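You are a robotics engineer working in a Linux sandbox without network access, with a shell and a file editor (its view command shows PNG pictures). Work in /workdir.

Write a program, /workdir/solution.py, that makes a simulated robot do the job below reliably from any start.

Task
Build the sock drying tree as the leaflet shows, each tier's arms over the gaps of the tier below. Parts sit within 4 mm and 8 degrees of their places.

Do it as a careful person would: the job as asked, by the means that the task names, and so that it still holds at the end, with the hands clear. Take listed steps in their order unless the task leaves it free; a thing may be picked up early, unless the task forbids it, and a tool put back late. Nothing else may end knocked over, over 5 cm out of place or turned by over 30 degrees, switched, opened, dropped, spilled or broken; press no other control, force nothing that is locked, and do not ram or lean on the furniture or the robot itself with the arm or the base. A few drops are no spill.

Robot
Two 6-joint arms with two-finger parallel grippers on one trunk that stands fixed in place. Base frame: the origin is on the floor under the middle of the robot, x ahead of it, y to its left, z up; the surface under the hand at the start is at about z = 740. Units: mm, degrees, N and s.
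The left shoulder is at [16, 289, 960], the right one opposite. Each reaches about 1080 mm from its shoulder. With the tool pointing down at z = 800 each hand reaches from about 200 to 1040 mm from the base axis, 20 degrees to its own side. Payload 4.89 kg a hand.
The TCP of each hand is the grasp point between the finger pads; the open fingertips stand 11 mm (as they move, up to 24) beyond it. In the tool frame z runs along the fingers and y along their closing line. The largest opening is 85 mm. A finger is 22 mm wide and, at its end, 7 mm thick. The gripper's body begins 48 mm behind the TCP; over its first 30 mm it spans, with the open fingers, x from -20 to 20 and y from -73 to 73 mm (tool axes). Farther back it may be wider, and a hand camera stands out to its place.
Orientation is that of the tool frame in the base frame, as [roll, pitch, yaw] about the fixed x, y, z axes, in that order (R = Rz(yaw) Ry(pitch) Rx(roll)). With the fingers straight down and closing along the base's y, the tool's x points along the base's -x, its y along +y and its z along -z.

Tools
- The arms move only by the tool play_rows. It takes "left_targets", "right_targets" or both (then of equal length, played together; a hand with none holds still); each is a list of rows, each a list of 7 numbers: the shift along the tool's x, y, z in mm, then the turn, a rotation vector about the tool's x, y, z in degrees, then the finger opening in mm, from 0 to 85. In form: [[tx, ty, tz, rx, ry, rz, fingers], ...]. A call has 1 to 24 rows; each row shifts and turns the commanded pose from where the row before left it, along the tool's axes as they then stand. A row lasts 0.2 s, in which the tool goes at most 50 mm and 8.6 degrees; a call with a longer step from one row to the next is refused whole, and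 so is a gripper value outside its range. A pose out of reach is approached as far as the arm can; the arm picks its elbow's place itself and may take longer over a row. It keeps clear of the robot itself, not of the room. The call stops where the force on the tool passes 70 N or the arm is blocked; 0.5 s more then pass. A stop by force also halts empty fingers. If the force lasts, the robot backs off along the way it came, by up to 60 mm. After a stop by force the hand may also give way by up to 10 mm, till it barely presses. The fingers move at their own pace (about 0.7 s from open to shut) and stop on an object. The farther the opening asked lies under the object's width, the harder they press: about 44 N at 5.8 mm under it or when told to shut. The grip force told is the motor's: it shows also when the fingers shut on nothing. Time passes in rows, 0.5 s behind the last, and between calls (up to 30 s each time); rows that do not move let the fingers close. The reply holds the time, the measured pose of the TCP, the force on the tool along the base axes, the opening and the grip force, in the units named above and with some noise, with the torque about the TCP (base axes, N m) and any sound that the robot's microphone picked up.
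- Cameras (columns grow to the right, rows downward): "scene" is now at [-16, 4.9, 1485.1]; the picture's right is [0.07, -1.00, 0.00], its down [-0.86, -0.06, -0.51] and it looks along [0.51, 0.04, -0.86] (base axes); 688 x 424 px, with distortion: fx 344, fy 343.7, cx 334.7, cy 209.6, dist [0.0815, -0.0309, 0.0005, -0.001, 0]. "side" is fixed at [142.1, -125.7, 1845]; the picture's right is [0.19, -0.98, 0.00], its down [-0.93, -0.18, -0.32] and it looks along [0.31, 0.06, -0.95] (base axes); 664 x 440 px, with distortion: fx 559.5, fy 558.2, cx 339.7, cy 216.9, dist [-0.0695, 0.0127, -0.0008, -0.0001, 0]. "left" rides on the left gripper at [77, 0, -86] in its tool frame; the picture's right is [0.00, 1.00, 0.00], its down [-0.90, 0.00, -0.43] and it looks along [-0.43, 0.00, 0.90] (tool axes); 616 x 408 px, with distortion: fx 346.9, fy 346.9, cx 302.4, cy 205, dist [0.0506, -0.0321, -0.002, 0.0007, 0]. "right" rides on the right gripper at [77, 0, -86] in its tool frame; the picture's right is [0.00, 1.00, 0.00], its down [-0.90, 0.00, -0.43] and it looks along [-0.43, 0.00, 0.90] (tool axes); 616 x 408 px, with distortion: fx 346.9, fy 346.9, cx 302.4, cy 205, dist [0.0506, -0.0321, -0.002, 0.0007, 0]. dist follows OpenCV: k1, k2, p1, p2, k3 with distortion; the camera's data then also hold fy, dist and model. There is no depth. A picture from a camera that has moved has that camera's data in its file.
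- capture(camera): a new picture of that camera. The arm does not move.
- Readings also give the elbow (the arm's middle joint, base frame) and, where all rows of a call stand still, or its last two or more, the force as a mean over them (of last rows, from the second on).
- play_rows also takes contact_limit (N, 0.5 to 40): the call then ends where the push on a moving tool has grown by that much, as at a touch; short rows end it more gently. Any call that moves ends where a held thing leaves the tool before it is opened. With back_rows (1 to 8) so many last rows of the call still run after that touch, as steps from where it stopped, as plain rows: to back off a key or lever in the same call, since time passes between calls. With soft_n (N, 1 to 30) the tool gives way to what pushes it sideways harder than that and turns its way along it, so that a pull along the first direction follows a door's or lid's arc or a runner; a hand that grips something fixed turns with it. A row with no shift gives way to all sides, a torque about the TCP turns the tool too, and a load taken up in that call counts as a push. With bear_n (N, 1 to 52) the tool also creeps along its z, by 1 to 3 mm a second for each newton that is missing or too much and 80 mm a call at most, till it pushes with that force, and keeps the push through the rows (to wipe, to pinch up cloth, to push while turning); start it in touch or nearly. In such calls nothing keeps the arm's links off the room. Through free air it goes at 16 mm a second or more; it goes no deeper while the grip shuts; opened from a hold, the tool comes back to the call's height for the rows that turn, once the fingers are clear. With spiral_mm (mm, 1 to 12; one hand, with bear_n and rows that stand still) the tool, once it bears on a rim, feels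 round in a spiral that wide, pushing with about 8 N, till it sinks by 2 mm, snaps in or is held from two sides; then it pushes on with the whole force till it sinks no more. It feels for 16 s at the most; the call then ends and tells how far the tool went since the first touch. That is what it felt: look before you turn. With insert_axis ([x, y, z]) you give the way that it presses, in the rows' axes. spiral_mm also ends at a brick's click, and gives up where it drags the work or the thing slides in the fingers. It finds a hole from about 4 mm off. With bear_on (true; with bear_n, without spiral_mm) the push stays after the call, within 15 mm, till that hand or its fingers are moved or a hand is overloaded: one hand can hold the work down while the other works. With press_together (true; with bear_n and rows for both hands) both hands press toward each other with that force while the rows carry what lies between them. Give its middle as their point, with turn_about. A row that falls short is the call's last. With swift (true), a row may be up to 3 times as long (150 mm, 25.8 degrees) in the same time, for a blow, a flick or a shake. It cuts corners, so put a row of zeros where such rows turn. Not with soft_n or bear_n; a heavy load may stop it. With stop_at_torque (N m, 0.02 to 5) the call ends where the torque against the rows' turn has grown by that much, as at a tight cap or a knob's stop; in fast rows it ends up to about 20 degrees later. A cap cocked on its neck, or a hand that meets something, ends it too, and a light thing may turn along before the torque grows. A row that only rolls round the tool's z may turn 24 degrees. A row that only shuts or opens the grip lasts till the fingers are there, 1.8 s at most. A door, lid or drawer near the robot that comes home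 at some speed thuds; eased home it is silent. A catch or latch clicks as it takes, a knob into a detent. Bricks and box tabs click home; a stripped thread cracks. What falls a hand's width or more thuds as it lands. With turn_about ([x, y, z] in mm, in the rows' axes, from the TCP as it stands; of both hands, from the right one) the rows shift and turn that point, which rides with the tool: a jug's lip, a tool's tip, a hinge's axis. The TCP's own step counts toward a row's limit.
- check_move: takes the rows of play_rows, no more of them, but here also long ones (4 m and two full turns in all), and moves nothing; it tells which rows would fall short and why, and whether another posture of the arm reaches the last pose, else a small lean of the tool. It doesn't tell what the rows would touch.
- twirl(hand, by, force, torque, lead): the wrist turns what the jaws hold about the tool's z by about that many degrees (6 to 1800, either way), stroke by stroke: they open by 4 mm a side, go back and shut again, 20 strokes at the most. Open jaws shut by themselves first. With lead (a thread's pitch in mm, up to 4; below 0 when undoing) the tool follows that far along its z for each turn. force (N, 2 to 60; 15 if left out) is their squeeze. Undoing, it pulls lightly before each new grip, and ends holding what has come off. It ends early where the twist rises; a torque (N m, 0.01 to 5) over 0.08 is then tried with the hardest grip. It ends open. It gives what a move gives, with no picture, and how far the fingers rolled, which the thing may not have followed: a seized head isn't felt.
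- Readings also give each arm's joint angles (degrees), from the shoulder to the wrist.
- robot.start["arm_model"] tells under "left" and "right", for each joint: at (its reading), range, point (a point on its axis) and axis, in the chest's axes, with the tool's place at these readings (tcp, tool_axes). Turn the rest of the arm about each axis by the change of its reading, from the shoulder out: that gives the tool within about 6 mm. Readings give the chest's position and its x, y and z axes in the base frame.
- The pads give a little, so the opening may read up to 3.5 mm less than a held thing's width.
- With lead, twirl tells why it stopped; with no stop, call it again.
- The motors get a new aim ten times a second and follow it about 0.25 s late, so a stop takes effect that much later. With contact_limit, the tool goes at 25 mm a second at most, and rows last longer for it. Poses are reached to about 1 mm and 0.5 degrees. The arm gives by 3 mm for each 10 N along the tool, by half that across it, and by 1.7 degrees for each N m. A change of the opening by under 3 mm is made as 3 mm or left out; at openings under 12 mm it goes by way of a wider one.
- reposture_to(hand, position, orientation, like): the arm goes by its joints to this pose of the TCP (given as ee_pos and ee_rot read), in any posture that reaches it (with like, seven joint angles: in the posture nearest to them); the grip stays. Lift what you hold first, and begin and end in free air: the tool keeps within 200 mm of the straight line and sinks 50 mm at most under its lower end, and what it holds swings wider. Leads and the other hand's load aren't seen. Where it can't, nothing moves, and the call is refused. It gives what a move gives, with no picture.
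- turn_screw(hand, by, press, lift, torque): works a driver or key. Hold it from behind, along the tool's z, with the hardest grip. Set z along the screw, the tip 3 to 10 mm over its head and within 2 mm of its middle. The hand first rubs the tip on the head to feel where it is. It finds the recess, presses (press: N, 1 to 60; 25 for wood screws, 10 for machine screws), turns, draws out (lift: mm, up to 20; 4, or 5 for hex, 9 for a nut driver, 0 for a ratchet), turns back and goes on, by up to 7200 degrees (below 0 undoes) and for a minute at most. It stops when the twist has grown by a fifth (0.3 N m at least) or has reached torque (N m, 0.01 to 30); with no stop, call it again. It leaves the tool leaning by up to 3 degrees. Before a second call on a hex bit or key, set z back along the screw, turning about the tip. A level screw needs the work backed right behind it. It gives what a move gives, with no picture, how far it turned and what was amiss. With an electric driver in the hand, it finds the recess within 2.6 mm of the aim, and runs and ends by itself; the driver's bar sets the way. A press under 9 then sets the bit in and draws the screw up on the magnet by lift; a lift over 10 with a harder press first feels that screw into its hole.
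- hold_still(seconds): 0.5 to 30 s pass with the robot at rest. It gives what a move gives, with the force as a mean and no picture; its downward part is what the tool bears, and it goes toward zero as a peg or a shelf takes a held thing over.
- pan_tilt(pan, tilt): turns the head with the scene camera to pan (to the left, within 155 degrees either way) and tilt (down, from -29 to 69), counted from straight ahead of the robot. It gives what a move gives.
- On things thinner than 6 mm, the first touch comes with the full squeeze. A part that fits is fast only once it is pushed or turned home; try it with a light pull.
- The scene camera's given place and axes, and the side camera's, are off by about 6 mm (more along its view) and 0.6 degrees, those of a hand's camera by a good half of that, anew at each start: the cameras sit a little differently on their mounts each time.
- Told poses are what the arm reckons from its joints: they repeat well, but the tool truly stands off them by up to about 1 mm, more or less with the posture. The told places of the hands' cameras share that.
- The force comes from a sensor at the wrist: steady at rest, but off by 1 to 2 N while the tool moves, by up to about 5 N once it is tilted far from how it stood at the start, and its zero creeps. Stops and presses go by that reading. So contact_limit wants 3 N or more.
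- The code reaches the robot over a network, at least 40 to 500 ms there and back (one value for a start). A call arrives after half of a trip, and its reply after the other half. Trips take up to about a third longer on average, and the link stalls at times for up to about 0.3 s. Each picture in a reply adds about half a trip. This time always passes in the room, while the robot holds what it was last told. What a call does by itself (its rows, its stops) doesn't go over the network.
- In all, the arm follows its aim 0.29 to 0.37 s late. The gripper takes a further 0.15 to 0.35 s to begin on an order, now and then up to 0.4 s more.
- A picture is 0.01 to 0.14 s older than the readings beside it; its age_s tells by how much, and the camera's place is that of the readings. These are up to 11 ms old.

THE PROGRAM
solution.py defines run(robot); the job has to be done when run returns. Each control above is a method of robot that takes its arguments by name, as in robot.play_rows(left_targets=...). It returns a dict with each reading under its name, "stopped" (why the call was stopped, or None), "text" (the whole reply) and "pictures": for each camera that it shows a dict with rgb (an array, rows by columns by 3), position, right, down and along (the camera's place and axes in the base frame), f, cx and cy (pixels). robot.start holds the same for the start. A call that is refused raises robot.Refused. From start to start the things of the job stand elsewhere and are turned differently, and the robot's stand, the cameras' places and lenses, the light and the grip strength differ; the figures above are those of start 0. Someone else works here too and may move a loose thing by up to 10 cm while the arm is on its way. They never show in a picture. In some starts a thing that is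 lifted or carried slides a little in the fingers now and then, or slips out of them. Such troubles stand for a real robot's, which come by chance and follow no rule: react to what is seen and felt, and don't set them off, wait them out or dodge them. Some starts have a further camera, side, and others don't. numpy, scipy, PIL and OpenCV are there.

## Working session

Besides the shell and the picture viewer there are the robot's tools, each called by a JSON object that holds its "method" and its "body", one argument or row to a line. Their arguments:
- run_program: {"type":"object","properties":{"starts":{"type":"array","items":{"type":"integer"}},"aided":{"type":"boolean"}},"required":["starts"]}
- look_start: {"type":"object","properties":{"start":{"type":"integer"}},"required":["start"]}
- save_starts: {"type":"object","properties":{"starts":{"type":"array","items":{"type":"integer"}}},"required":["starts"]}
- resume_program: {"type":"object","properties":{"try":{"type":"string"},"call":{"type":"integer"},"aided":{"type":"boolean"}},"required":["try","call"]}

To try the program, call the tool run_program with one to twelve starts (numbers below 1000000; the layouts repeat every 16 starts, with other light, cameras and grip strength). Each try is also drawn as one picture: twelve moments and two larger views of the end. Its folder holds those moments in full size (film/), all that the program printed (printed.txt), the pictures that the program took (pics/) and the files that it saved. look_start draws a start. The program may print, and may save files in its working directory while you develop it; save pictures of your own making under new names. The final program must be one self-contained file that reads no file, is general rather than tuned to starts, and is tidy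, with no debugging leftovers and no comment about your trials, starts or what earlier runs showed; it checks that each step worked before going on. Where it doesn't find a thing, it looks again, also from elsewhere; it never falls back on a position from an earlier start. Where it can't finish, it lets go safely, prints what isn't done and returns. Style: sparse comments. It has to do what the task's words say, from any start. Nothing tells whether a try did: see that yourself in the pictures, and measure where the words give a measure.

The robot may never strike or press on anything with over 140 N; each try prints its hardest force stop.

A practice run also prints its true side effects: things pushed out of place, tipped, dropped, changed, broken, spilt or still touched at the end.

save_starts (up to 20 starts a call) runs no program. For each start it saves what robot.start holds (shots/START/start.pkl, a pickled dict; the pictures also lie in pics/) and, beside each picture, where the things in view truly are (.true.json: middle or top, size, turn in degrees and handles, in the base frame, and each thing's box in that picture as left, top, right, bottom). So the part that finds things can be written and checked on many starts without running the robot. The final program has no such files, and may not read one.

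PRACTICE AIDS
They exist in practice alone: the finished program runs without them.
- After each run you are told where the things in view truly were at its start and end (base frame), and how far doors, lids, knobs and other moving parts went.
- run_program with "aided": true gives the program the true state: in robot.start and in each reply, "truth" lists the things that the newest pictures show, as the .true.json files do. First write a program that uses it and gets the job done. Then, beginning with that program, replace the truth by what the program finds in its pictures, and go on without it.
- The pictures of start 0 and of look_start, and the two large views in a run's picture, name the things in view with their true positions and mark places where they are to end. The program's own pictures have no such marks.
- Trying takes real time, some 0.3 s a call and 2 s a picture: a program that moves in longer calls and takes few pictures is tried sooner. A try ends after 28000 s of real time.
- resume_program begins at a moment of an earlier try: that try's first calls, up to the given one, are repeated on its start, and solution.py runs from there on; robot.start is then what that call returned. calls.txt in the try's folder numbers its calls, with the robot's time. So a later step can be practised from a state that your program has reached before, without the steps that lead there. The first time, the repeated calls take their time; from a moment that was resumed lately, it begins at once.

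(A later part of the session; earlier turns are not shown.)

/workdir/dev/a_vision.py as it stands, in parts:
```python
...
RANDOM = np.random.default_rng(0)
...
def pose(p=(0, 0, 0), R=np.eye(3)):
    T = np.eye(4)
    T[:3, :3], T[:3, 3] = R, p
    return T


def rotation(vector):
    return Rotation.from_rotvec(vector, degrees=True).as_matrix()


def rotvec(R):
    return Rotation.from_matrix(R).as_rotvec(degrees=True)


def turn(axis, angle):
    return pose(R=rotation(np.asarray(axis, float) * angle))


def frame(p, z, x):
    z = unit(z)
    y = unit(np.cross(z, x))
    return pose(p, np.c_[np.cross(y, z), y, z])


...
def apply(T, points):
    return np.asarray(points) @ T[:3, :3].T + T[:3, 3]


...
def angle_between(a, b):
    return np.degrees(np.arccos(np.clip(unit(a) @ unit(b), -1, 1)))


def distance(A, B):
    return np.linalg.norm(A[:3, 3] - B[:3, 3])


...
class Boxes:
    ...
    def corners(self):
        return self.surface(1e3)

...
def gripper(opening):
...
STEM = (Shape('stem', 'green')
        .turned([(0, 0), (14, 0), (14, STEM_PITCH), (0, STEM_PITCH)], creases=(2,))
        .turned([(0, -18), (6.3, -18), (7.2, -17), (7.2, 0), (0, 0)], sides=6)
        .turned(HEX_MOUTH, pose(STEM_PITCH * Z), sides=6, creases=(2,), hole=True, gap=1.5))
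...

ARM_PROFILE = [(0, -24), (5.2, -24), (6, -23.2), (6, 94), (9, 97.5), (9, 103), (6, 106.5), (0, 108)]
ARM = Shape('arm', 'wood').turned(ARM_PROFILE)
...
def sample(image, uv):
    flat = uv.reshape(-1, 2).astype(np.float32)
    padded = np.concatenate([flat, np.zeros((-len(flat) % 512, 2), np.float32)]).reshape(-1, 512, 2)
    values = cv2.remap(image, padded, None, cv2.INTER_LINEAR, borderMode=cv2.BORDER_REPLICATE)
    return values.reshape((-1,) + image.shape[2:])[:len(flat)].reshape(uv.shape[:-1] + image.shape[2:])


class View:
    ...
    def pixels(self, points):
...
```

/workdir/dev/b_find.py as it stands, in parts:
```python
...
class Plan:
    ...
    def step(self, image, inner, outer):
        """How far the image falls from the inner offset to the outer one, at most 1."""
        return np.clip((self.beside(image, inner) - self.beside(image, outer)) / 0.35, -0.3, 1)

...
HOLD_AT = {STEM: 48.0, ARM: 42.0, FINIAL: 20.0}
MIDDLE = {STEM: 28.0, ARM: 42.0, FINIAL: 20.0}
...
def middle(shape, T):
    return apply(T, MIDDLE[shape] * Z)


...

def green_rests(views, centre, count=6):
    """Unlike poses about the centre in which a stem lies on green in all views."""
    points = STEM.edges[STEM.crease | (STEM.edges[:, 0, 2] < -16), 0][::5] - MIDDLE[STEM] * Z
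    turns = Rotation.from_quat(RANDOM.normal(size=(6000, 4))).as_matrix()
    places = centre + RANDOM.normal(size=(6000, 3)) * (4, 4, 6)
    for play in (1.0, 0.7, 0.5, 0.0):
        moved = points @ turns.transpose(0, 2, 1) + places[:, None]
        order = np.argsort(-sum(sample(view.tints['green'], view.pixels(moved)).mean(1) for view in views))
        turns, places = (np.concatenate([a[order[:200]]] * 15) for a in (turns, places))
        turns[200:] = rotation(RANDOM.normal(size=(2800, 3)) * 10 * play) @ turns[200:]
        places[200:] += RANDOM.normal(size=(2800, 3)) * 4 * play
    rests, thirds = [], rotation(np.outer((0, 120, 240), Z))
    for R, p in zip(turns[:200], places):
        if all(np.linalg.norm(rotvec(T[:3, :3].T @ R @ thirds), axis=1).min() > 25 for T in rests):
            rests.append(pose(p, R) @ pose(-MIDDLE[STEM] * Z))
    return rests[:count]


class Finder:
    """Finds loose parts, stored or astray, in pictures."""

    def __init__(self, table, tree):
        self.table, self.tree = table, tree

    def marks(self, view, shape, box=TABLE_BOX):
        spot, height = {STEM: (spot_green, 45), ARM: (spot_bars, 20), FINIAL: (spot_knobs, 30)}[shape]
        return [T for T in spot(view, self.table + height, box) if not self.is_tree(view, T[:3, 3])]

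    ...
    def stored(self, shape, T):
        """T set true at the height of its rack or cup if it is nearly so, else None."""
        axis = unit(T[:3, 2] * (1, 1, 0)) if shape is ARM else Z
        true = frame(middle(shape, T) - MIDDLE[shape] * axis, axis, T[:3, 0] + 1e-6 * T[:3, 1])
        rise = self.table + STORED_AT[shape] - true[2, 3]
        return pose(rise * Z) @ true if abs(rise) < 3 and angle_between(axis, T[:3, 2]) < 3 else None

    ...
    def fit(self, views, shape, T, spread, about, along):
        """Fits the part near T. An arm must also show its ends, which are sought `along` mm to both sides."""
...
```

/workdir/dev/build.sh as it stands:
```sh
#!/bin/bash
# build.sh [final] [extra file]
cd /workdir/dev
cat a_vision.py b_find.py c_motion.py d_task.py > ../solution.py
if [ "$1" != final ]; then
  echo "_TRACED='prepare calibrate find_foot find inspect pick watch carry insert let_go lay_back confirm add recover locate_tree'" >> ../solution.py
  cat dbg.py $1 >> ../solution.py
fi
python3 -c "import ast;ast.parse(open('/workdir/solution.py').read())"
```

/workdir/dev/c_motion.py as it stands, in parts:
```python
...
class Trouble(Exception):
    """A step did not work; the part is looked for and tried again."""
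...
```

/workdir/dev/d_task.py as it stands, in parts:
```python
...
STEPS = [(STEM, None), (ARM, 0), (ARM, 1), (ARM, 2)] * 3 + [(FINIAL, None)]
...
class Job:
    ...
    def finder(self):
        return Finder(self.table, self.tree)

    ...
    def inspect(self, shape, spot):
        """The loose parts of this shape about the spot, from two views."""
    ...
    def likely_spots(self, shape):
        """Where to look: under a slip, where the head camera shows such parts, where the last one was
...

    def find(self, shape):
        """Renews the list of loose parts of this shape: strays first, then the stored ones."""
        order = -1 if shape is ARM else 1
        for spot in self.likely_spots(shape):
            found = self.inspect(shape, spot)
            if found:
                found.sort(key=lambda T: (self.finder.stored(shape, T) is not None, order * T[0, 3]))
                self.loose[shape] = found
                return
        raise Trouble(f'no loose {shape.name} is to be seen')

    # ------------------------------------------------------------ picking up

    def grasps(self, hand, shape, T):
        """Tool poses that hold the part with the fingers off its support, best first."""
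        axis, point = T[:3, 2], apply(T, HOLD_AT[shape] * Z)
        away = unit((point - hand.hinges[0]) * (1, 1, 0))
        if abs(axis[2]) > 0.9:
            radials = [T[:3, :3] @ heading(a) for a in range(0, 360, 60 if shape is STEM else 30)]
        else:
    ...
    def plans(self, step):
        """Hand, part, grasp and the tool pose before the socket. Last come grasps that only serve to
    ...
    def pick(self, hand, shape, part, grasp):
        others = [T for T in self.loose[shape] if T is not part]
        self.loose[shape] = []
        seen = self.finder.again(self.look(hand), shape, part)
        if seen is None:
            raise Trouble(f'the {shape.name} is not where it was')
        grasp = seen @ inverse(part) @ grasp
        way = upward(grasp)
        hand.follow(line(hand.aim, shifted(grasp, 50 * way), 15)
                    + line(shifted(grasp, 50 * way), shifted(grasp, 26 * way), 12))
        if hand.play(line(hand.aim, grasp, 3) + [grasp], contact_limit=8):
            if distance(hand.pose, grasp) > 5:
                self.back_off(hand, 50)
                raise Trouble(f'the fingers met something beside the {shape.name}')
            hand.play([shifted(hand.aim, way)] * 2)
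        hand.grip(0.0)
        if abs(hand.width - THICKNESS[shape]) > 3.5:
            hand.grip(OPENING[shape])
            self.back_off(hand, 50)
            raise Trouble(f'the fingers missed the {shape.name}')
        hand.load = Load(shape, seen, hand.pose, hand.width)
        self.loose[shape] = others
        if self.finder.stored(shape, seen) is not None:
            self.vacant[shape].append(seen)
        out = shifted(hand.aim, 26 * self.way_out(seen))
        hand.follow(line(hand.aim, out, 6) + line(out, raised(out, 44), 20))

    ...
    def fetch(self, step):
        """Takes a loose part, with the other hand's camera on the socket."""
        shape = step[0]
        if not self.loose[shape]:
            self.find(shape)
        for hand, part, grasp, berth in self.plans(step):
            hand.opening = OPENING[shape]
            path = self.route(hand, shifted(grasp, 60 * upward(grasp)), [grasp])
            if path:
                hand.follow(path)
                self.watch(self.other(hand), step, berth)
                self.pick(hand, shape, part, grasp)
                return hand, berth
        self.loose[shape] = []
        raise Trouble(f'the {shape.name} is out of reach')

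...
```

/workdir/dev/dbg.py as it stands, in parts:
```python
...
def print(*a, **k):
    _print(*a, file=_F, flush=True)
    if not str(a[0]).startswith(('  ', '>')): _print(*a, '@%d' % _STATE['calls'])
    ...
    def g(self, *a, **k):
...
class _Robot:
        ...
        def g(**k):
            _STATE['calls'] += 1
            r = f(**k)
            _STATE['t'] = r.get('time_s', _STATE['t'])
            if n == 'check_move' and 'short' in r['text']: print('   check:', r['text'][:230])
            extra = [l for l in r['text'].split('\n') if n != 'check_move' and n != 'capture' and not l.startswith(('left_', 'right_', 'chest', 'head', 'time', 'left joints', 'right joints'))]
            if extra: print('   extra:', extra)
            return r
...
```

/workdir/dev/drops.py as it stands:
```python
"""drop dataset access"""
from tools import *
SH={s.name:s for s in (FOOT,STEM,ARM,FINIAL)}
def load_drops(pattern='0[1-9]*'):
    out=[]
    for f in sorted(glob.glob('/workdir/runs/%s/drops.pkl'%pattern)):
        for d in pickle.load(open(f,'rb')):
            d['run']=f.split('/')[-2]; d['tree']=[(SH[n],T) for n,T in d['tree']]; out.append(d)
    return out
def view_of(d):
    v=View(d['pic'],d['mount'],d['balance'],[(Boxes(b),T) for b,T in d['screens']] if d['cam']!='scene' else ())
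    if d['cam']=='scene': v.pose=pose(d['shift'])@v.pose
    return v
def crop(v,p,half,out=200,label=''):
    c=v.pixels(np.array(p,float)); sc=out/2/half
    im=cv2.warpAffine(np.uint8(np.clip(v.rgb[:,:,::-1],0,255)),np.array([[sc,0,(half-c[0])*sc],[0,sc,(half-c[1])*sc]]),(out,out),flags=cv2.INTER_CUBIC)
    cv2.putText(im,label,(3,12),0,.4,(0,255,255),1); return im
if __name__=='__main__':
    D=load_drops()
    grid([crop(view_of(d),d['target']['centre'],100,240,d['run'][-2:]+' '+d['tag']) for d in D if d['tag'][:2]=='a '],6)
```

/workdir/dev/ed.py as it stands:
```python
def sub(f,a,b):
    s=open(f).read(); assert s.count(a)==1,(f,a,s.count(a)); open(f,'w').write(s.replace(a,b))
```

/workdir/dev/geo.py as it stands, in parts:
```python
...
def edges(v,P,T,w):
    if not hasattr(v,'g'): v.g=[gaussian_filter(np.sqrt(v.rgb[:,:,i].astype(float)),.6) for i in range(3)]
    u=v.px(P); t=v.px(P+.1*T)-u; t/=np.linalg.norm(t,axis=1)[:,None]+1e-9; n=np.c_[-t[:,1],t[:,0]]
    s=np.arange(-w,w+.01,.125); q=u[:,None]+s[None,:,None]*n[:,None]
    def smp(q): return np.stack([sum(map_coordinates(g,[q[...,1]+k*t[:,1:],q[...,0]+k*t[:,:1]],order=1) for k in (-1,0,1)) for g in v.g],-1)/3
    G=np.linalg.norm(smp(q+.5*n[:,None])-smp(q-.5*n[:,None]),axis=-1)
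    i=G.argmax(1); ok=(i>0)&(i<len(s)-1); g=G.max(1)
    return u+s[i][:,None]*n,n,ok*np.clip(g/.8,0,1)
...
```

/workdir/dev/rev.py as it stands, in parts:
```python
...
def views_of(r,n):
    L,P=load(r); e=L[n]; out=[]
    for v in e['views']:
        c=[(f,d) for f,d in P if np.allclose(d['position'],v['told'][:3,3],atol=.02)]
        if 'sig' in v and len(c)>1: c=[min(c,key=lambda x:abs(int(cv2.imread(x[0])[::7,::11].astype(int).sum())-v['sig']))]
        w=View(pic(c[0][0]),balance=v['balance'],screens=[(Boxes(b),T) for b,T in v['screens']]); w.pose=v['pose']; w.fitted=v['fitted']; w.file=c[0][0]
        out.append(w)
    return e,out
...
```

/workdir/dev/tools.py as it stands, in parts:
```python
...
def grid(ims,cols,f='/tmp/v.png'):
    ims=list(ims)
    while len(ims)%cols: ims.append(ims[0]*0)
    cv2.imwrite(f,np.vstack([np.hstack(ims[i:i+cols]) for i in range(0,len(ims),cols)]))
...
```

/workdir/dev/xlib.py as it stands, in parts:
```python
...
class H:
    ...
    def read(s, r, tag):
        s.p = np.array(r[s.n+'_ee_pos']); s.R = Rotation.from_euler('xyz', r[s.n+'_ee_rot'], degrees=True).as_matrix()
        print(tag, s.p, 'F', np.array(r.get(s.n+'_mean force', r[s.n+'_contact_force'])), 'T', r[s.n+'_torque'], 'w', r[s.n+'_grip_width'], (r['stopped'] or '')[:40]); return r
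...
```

View /tmp/v.png

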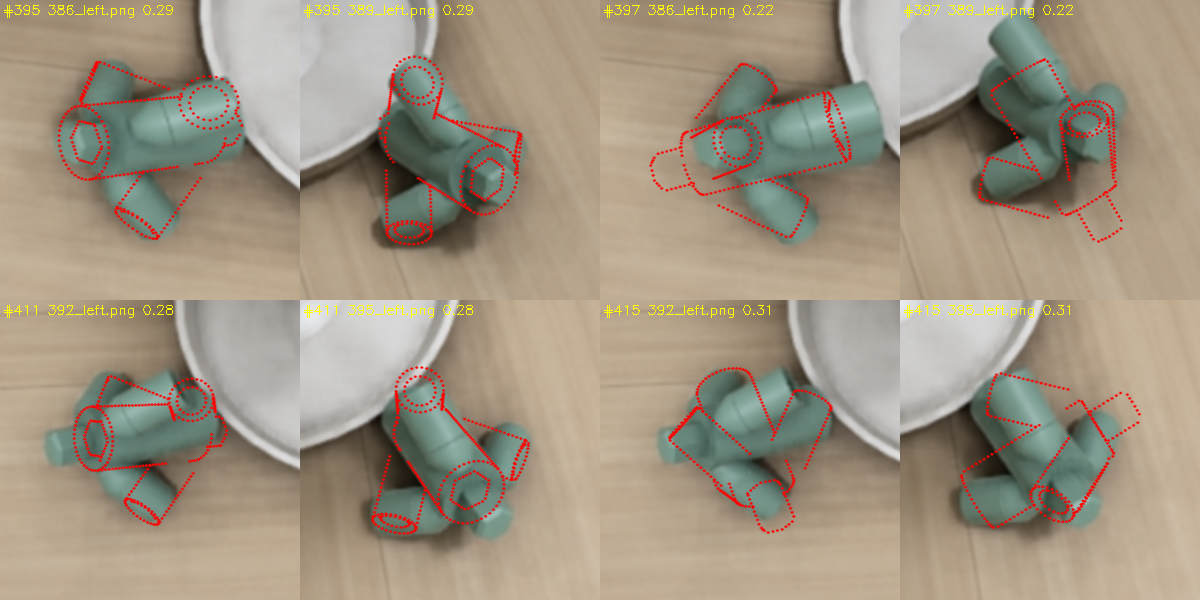

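```bash
cd /workdir/dev; for f in a_vision b_find c_motion d_task; do cp $f.py $f.v5; done
python3 - <<'EOF'
s=open('b_find.py').read()
a=s.index('def green_rests'); b=s.index('class Finder')
new='''def green_rests(views, centre, count=6):
    """Unlike poses about the centre in which a stem, on its side or its head, lies on green in all views."""
    points = STEM.edges[STEM.crease | (STEM.edges[:, 0, 2] < -16), 0][::5] - MIDDLE[STEM] * Z
    turns = np.array([(turn(Z, yaw) @ turn(Y, tilt) @ turn(Z, 60))[:3, :3]
                      for tilt, period in ((66, 360), (113, 360), (180, 120)) for yaw in range(0, period, 20)])
    places, seeds = np.tile(centre, (len(turns), 1)), np.arange(len(turns))
    for play in (9.0, 6.0, 4.0, 2.5, 1.5):
        noise = RANDOM.normal(size=(len(seeds), 120, 6)) * np.linspace(0, 1.2 * play, 120)[:, None]
        turns = rotation(noise[..., 3:].reshape(-1, 3)).reshape(len(seeds), -1, 3, 3) @ turns[:, None]
        places = places[:, None] + noise[..., :3]
        moved = points @ turns.swapaxes(2, 3) + places[:, :, None]
        score = sum(sample(view.tints['green'], view.pixels(moved)).mean(2) for view in views)
        turns, places = turns[seeds, score.argmax(1)], places[seeds, score.argmax(1)]
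    rests, thirds = [], rotation(np.outer((0, 120, 240), Z))
    for i in np.argsort(-score.max(1)):
        if all(np.linalg.norm(rotvec(T[:3, :3].T @ turns[i] @ thirds), axis=1).min() > 25 for T in rests):
            rests.append(pose(places[i], turns[i]) @ pose(-MIDDLE[STEM] * Z))
    return rests[:count]


'''
open('b_find.py','w').write(s[:a]+new+s[b:])
EOF
cat > t16.py <<'EOF'
from drops import *
import rev
def trial(V,F,box,label):
    for v in V: v.fitted=v.pose
    out=[]
    for m in F.marks(V[0],STEM,box):
        t=time.process_time(); fits=[]
        for T,tilt in F.rests(V,STEM,m):
            c=middle(STEM,T); g=F.fit(V,STEM,T,(4,4,4,tilt,tilt,14),frame(c,V[0].eye-c,X),8.0); fits.append('%.2f'%g.fit)
            if g.fit>.76: break
        out.append('%s %s tilt %.0f %.0fs'%(m[:2,3].round(),' '.join(fits),angle_between(g.pose[:3,2],Z),time.process_time()-t))
    print(label,' | '.join(out),flush=True)
for n in (395,411,455):
    e,V=rev.views_of('027/37',n); tree=[(SH[s],T) for s,T in e['standing'] if s in SH]
    trial(V,Finder(741,tree),((300,-200),(700,150)),n)
D=load_drops()
for i,d in enumerate(D):
    if d['tag'][:2]=='a ' and 'stem' in d['tag']:
        c=np.array(d['target']['centre']); trial([view_of(d),view_of(D[i+1])],Finder(d['table'],d['tree']),(c[:2]-90,c[:2]+90),'%s %s %s'%(d['tag'],c,d['target']['tilt']))
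EOF
python3 t16.py
```

```text
395 [482. -15.] 0.20 0.20 0.19 0.21 0.21 0.25 0.29 0.80 tilt 114 11s
411 [480. -22.] 0.21 0.19 0.19 0.20 0.28 0.83 tilt 113 10s
455 [485.  -5.] 0.21 0.25 0.27 0.26 0.37 0.83 tilt 114 8s
a 1 stem [506. 204. 770.] 66 [494. 199.] 0.20 0.19 0.22 0.21 0.82 tilt 65 8s
a 5 stem [537. 153. 775.] 89 [494. 196.] 0.22 0.23 0.21 0.20 0.27 0.23 0.25 0.23 0.31 0.27 tilt 45 14s | [530. 158.] 0.24 0.19 0.20 0.22 0.24 0.24 0.27 0.27 0.27 0.24 tilt 117 14s
a 1 stem [499. 209. 779.] 74 [502. 216.] 0.22 0.19 0.21 0.22 0.25 0.28 0.28 0.25 0.24 0.39 tilt 103 15s | [529. 262.] 0.29 0.81 tilt 0 3s
a 5 stem [509. 197. 775.] 128 [496. 214.] 0.19 0.22 0.21 0.20 0.22 0.25 0.26 0.31 0.23 0.26 tilt 103 14s | [504. 164.] 0.18 0.22 0.16 0.16 0.23 0.31 0.77 tilt 128 10s | [499. 264.] 0.18 0.18 0.19 0.19 0.25 0.27 0.25 0.27 0.24 0.25 tilt 141 15s
a 1 stem [509. 242. 783.] 0 [506. 244.] 0.35 0.37 0.80 tilt 0 5s | [589. 282.] 0.32 0.79 tilt 0 3s
a 5 stem [480.  37. 857.] 0 [452.  42.] 0.21 0.21 0.22 0.20 0.33 0.37 0.28 0.28 0.23 0.41 tilt 161 11s
a 1 stem [511. 194. 758.] 66 [496. 186.] 0.17 0.15 0.19 0.16 0.81 tilt 65 8s
```

```bash
cd /workdir/dev; python3 - <<'EOF'
from drops import *
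D=load_drops(); ims=[]
for i,d in enumerate(D):
    if d['tag'][:2]=='a ' and 'stem' in d['tag'] and d['target']['tilt'] in (89,74,128):
        ims+=[crop(view_of(x),d['target']['centre'],90,330,d['tag']) for x in (d,D[i+1])]
grid(ims[0::2]+ims[1::2],3)
EOF
```

```text
(no output)
```

View /tmp/v.png

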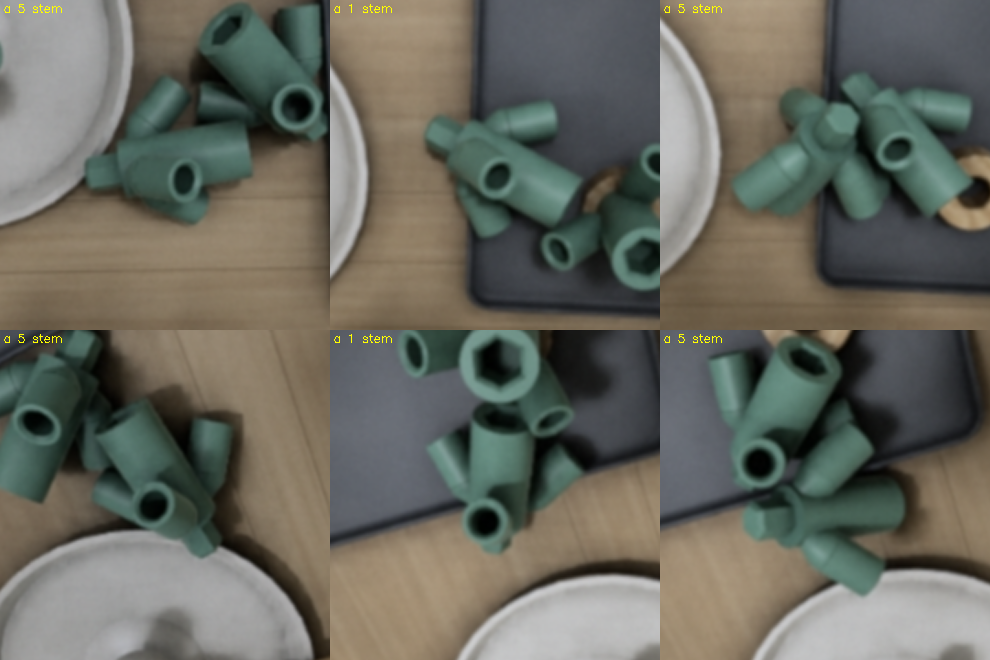

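```bash
cd /workdir/dev; python3 - <<'EOF'
from ed import sub
f='d_task.py'
s=open(f).read()
a=s.index('    def find(self, shape):'); b=s.index('    # ------------------------------------------------------------ picking up')
new='''    def find(self, step):
        """Renews the list of the step's loose parts: strays first, then the stored ones.

        After a slip it looks on for a while, until the lost part is accounted for."""
        shape = step[0]
        order = -1 if shape is ARM else 1
        due = sum(part is shape for part, _ in STEPS[len(self.tree) - 1:])
        found = self.loose[shape] = []
        for looks, spot in enumerate(self.likely_spots(shape)):
            found += [T for T in self.inspect(shape, spot) if all(distance(T, known) > 12 for known in found)]
            found.sort(key=lambda T: (self.finder.stored(shape, T) is not None, order * T[0, 3]))
            missing = len(found) < due and all(self.finder.stored(shape, T) is not None for T in found)
            if not (missing and self.lost_at is not None and looks < 4) and any(self.plans(step)):
                return
        self.loose[shape] = []
        raise Trouble(f'no {shape.name} is to be seen within reach')

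'''
open(f,'w').write(s[:a]+new+s[b:])
sub(f,"            self.find(shape)\n","            self.find(step)\n")
sub(f,"""            if distance(hand.pose, grasp) > 5:
""","""            tips = apply(hand.pose, gripper(hand.opening).corners())[:, 2].min()
            if tips > apply(seen, HOLD_AT[shape] * Z)[2] - 3.5:
""")
sub('a_vision.py',"ARM_PROFILE = ","ARM_PROFILE = ") if False else None
EOF
./build.sh; python3 mock.py "[(0,0,0,0),(5,20,0,0)]"
```

```text
(0, 0, 0, 0) x413 gap 260  cal5 cal5 0 45 45 45f 0 45 45 45 0 45 45r1 65fr2 12f cpu 7
(5, 20, 0, 0) x493 gap 237  cal5 cal5 0 45 45 45 0 45 45 45r13 0 45 45 45 0 cpu 7
```

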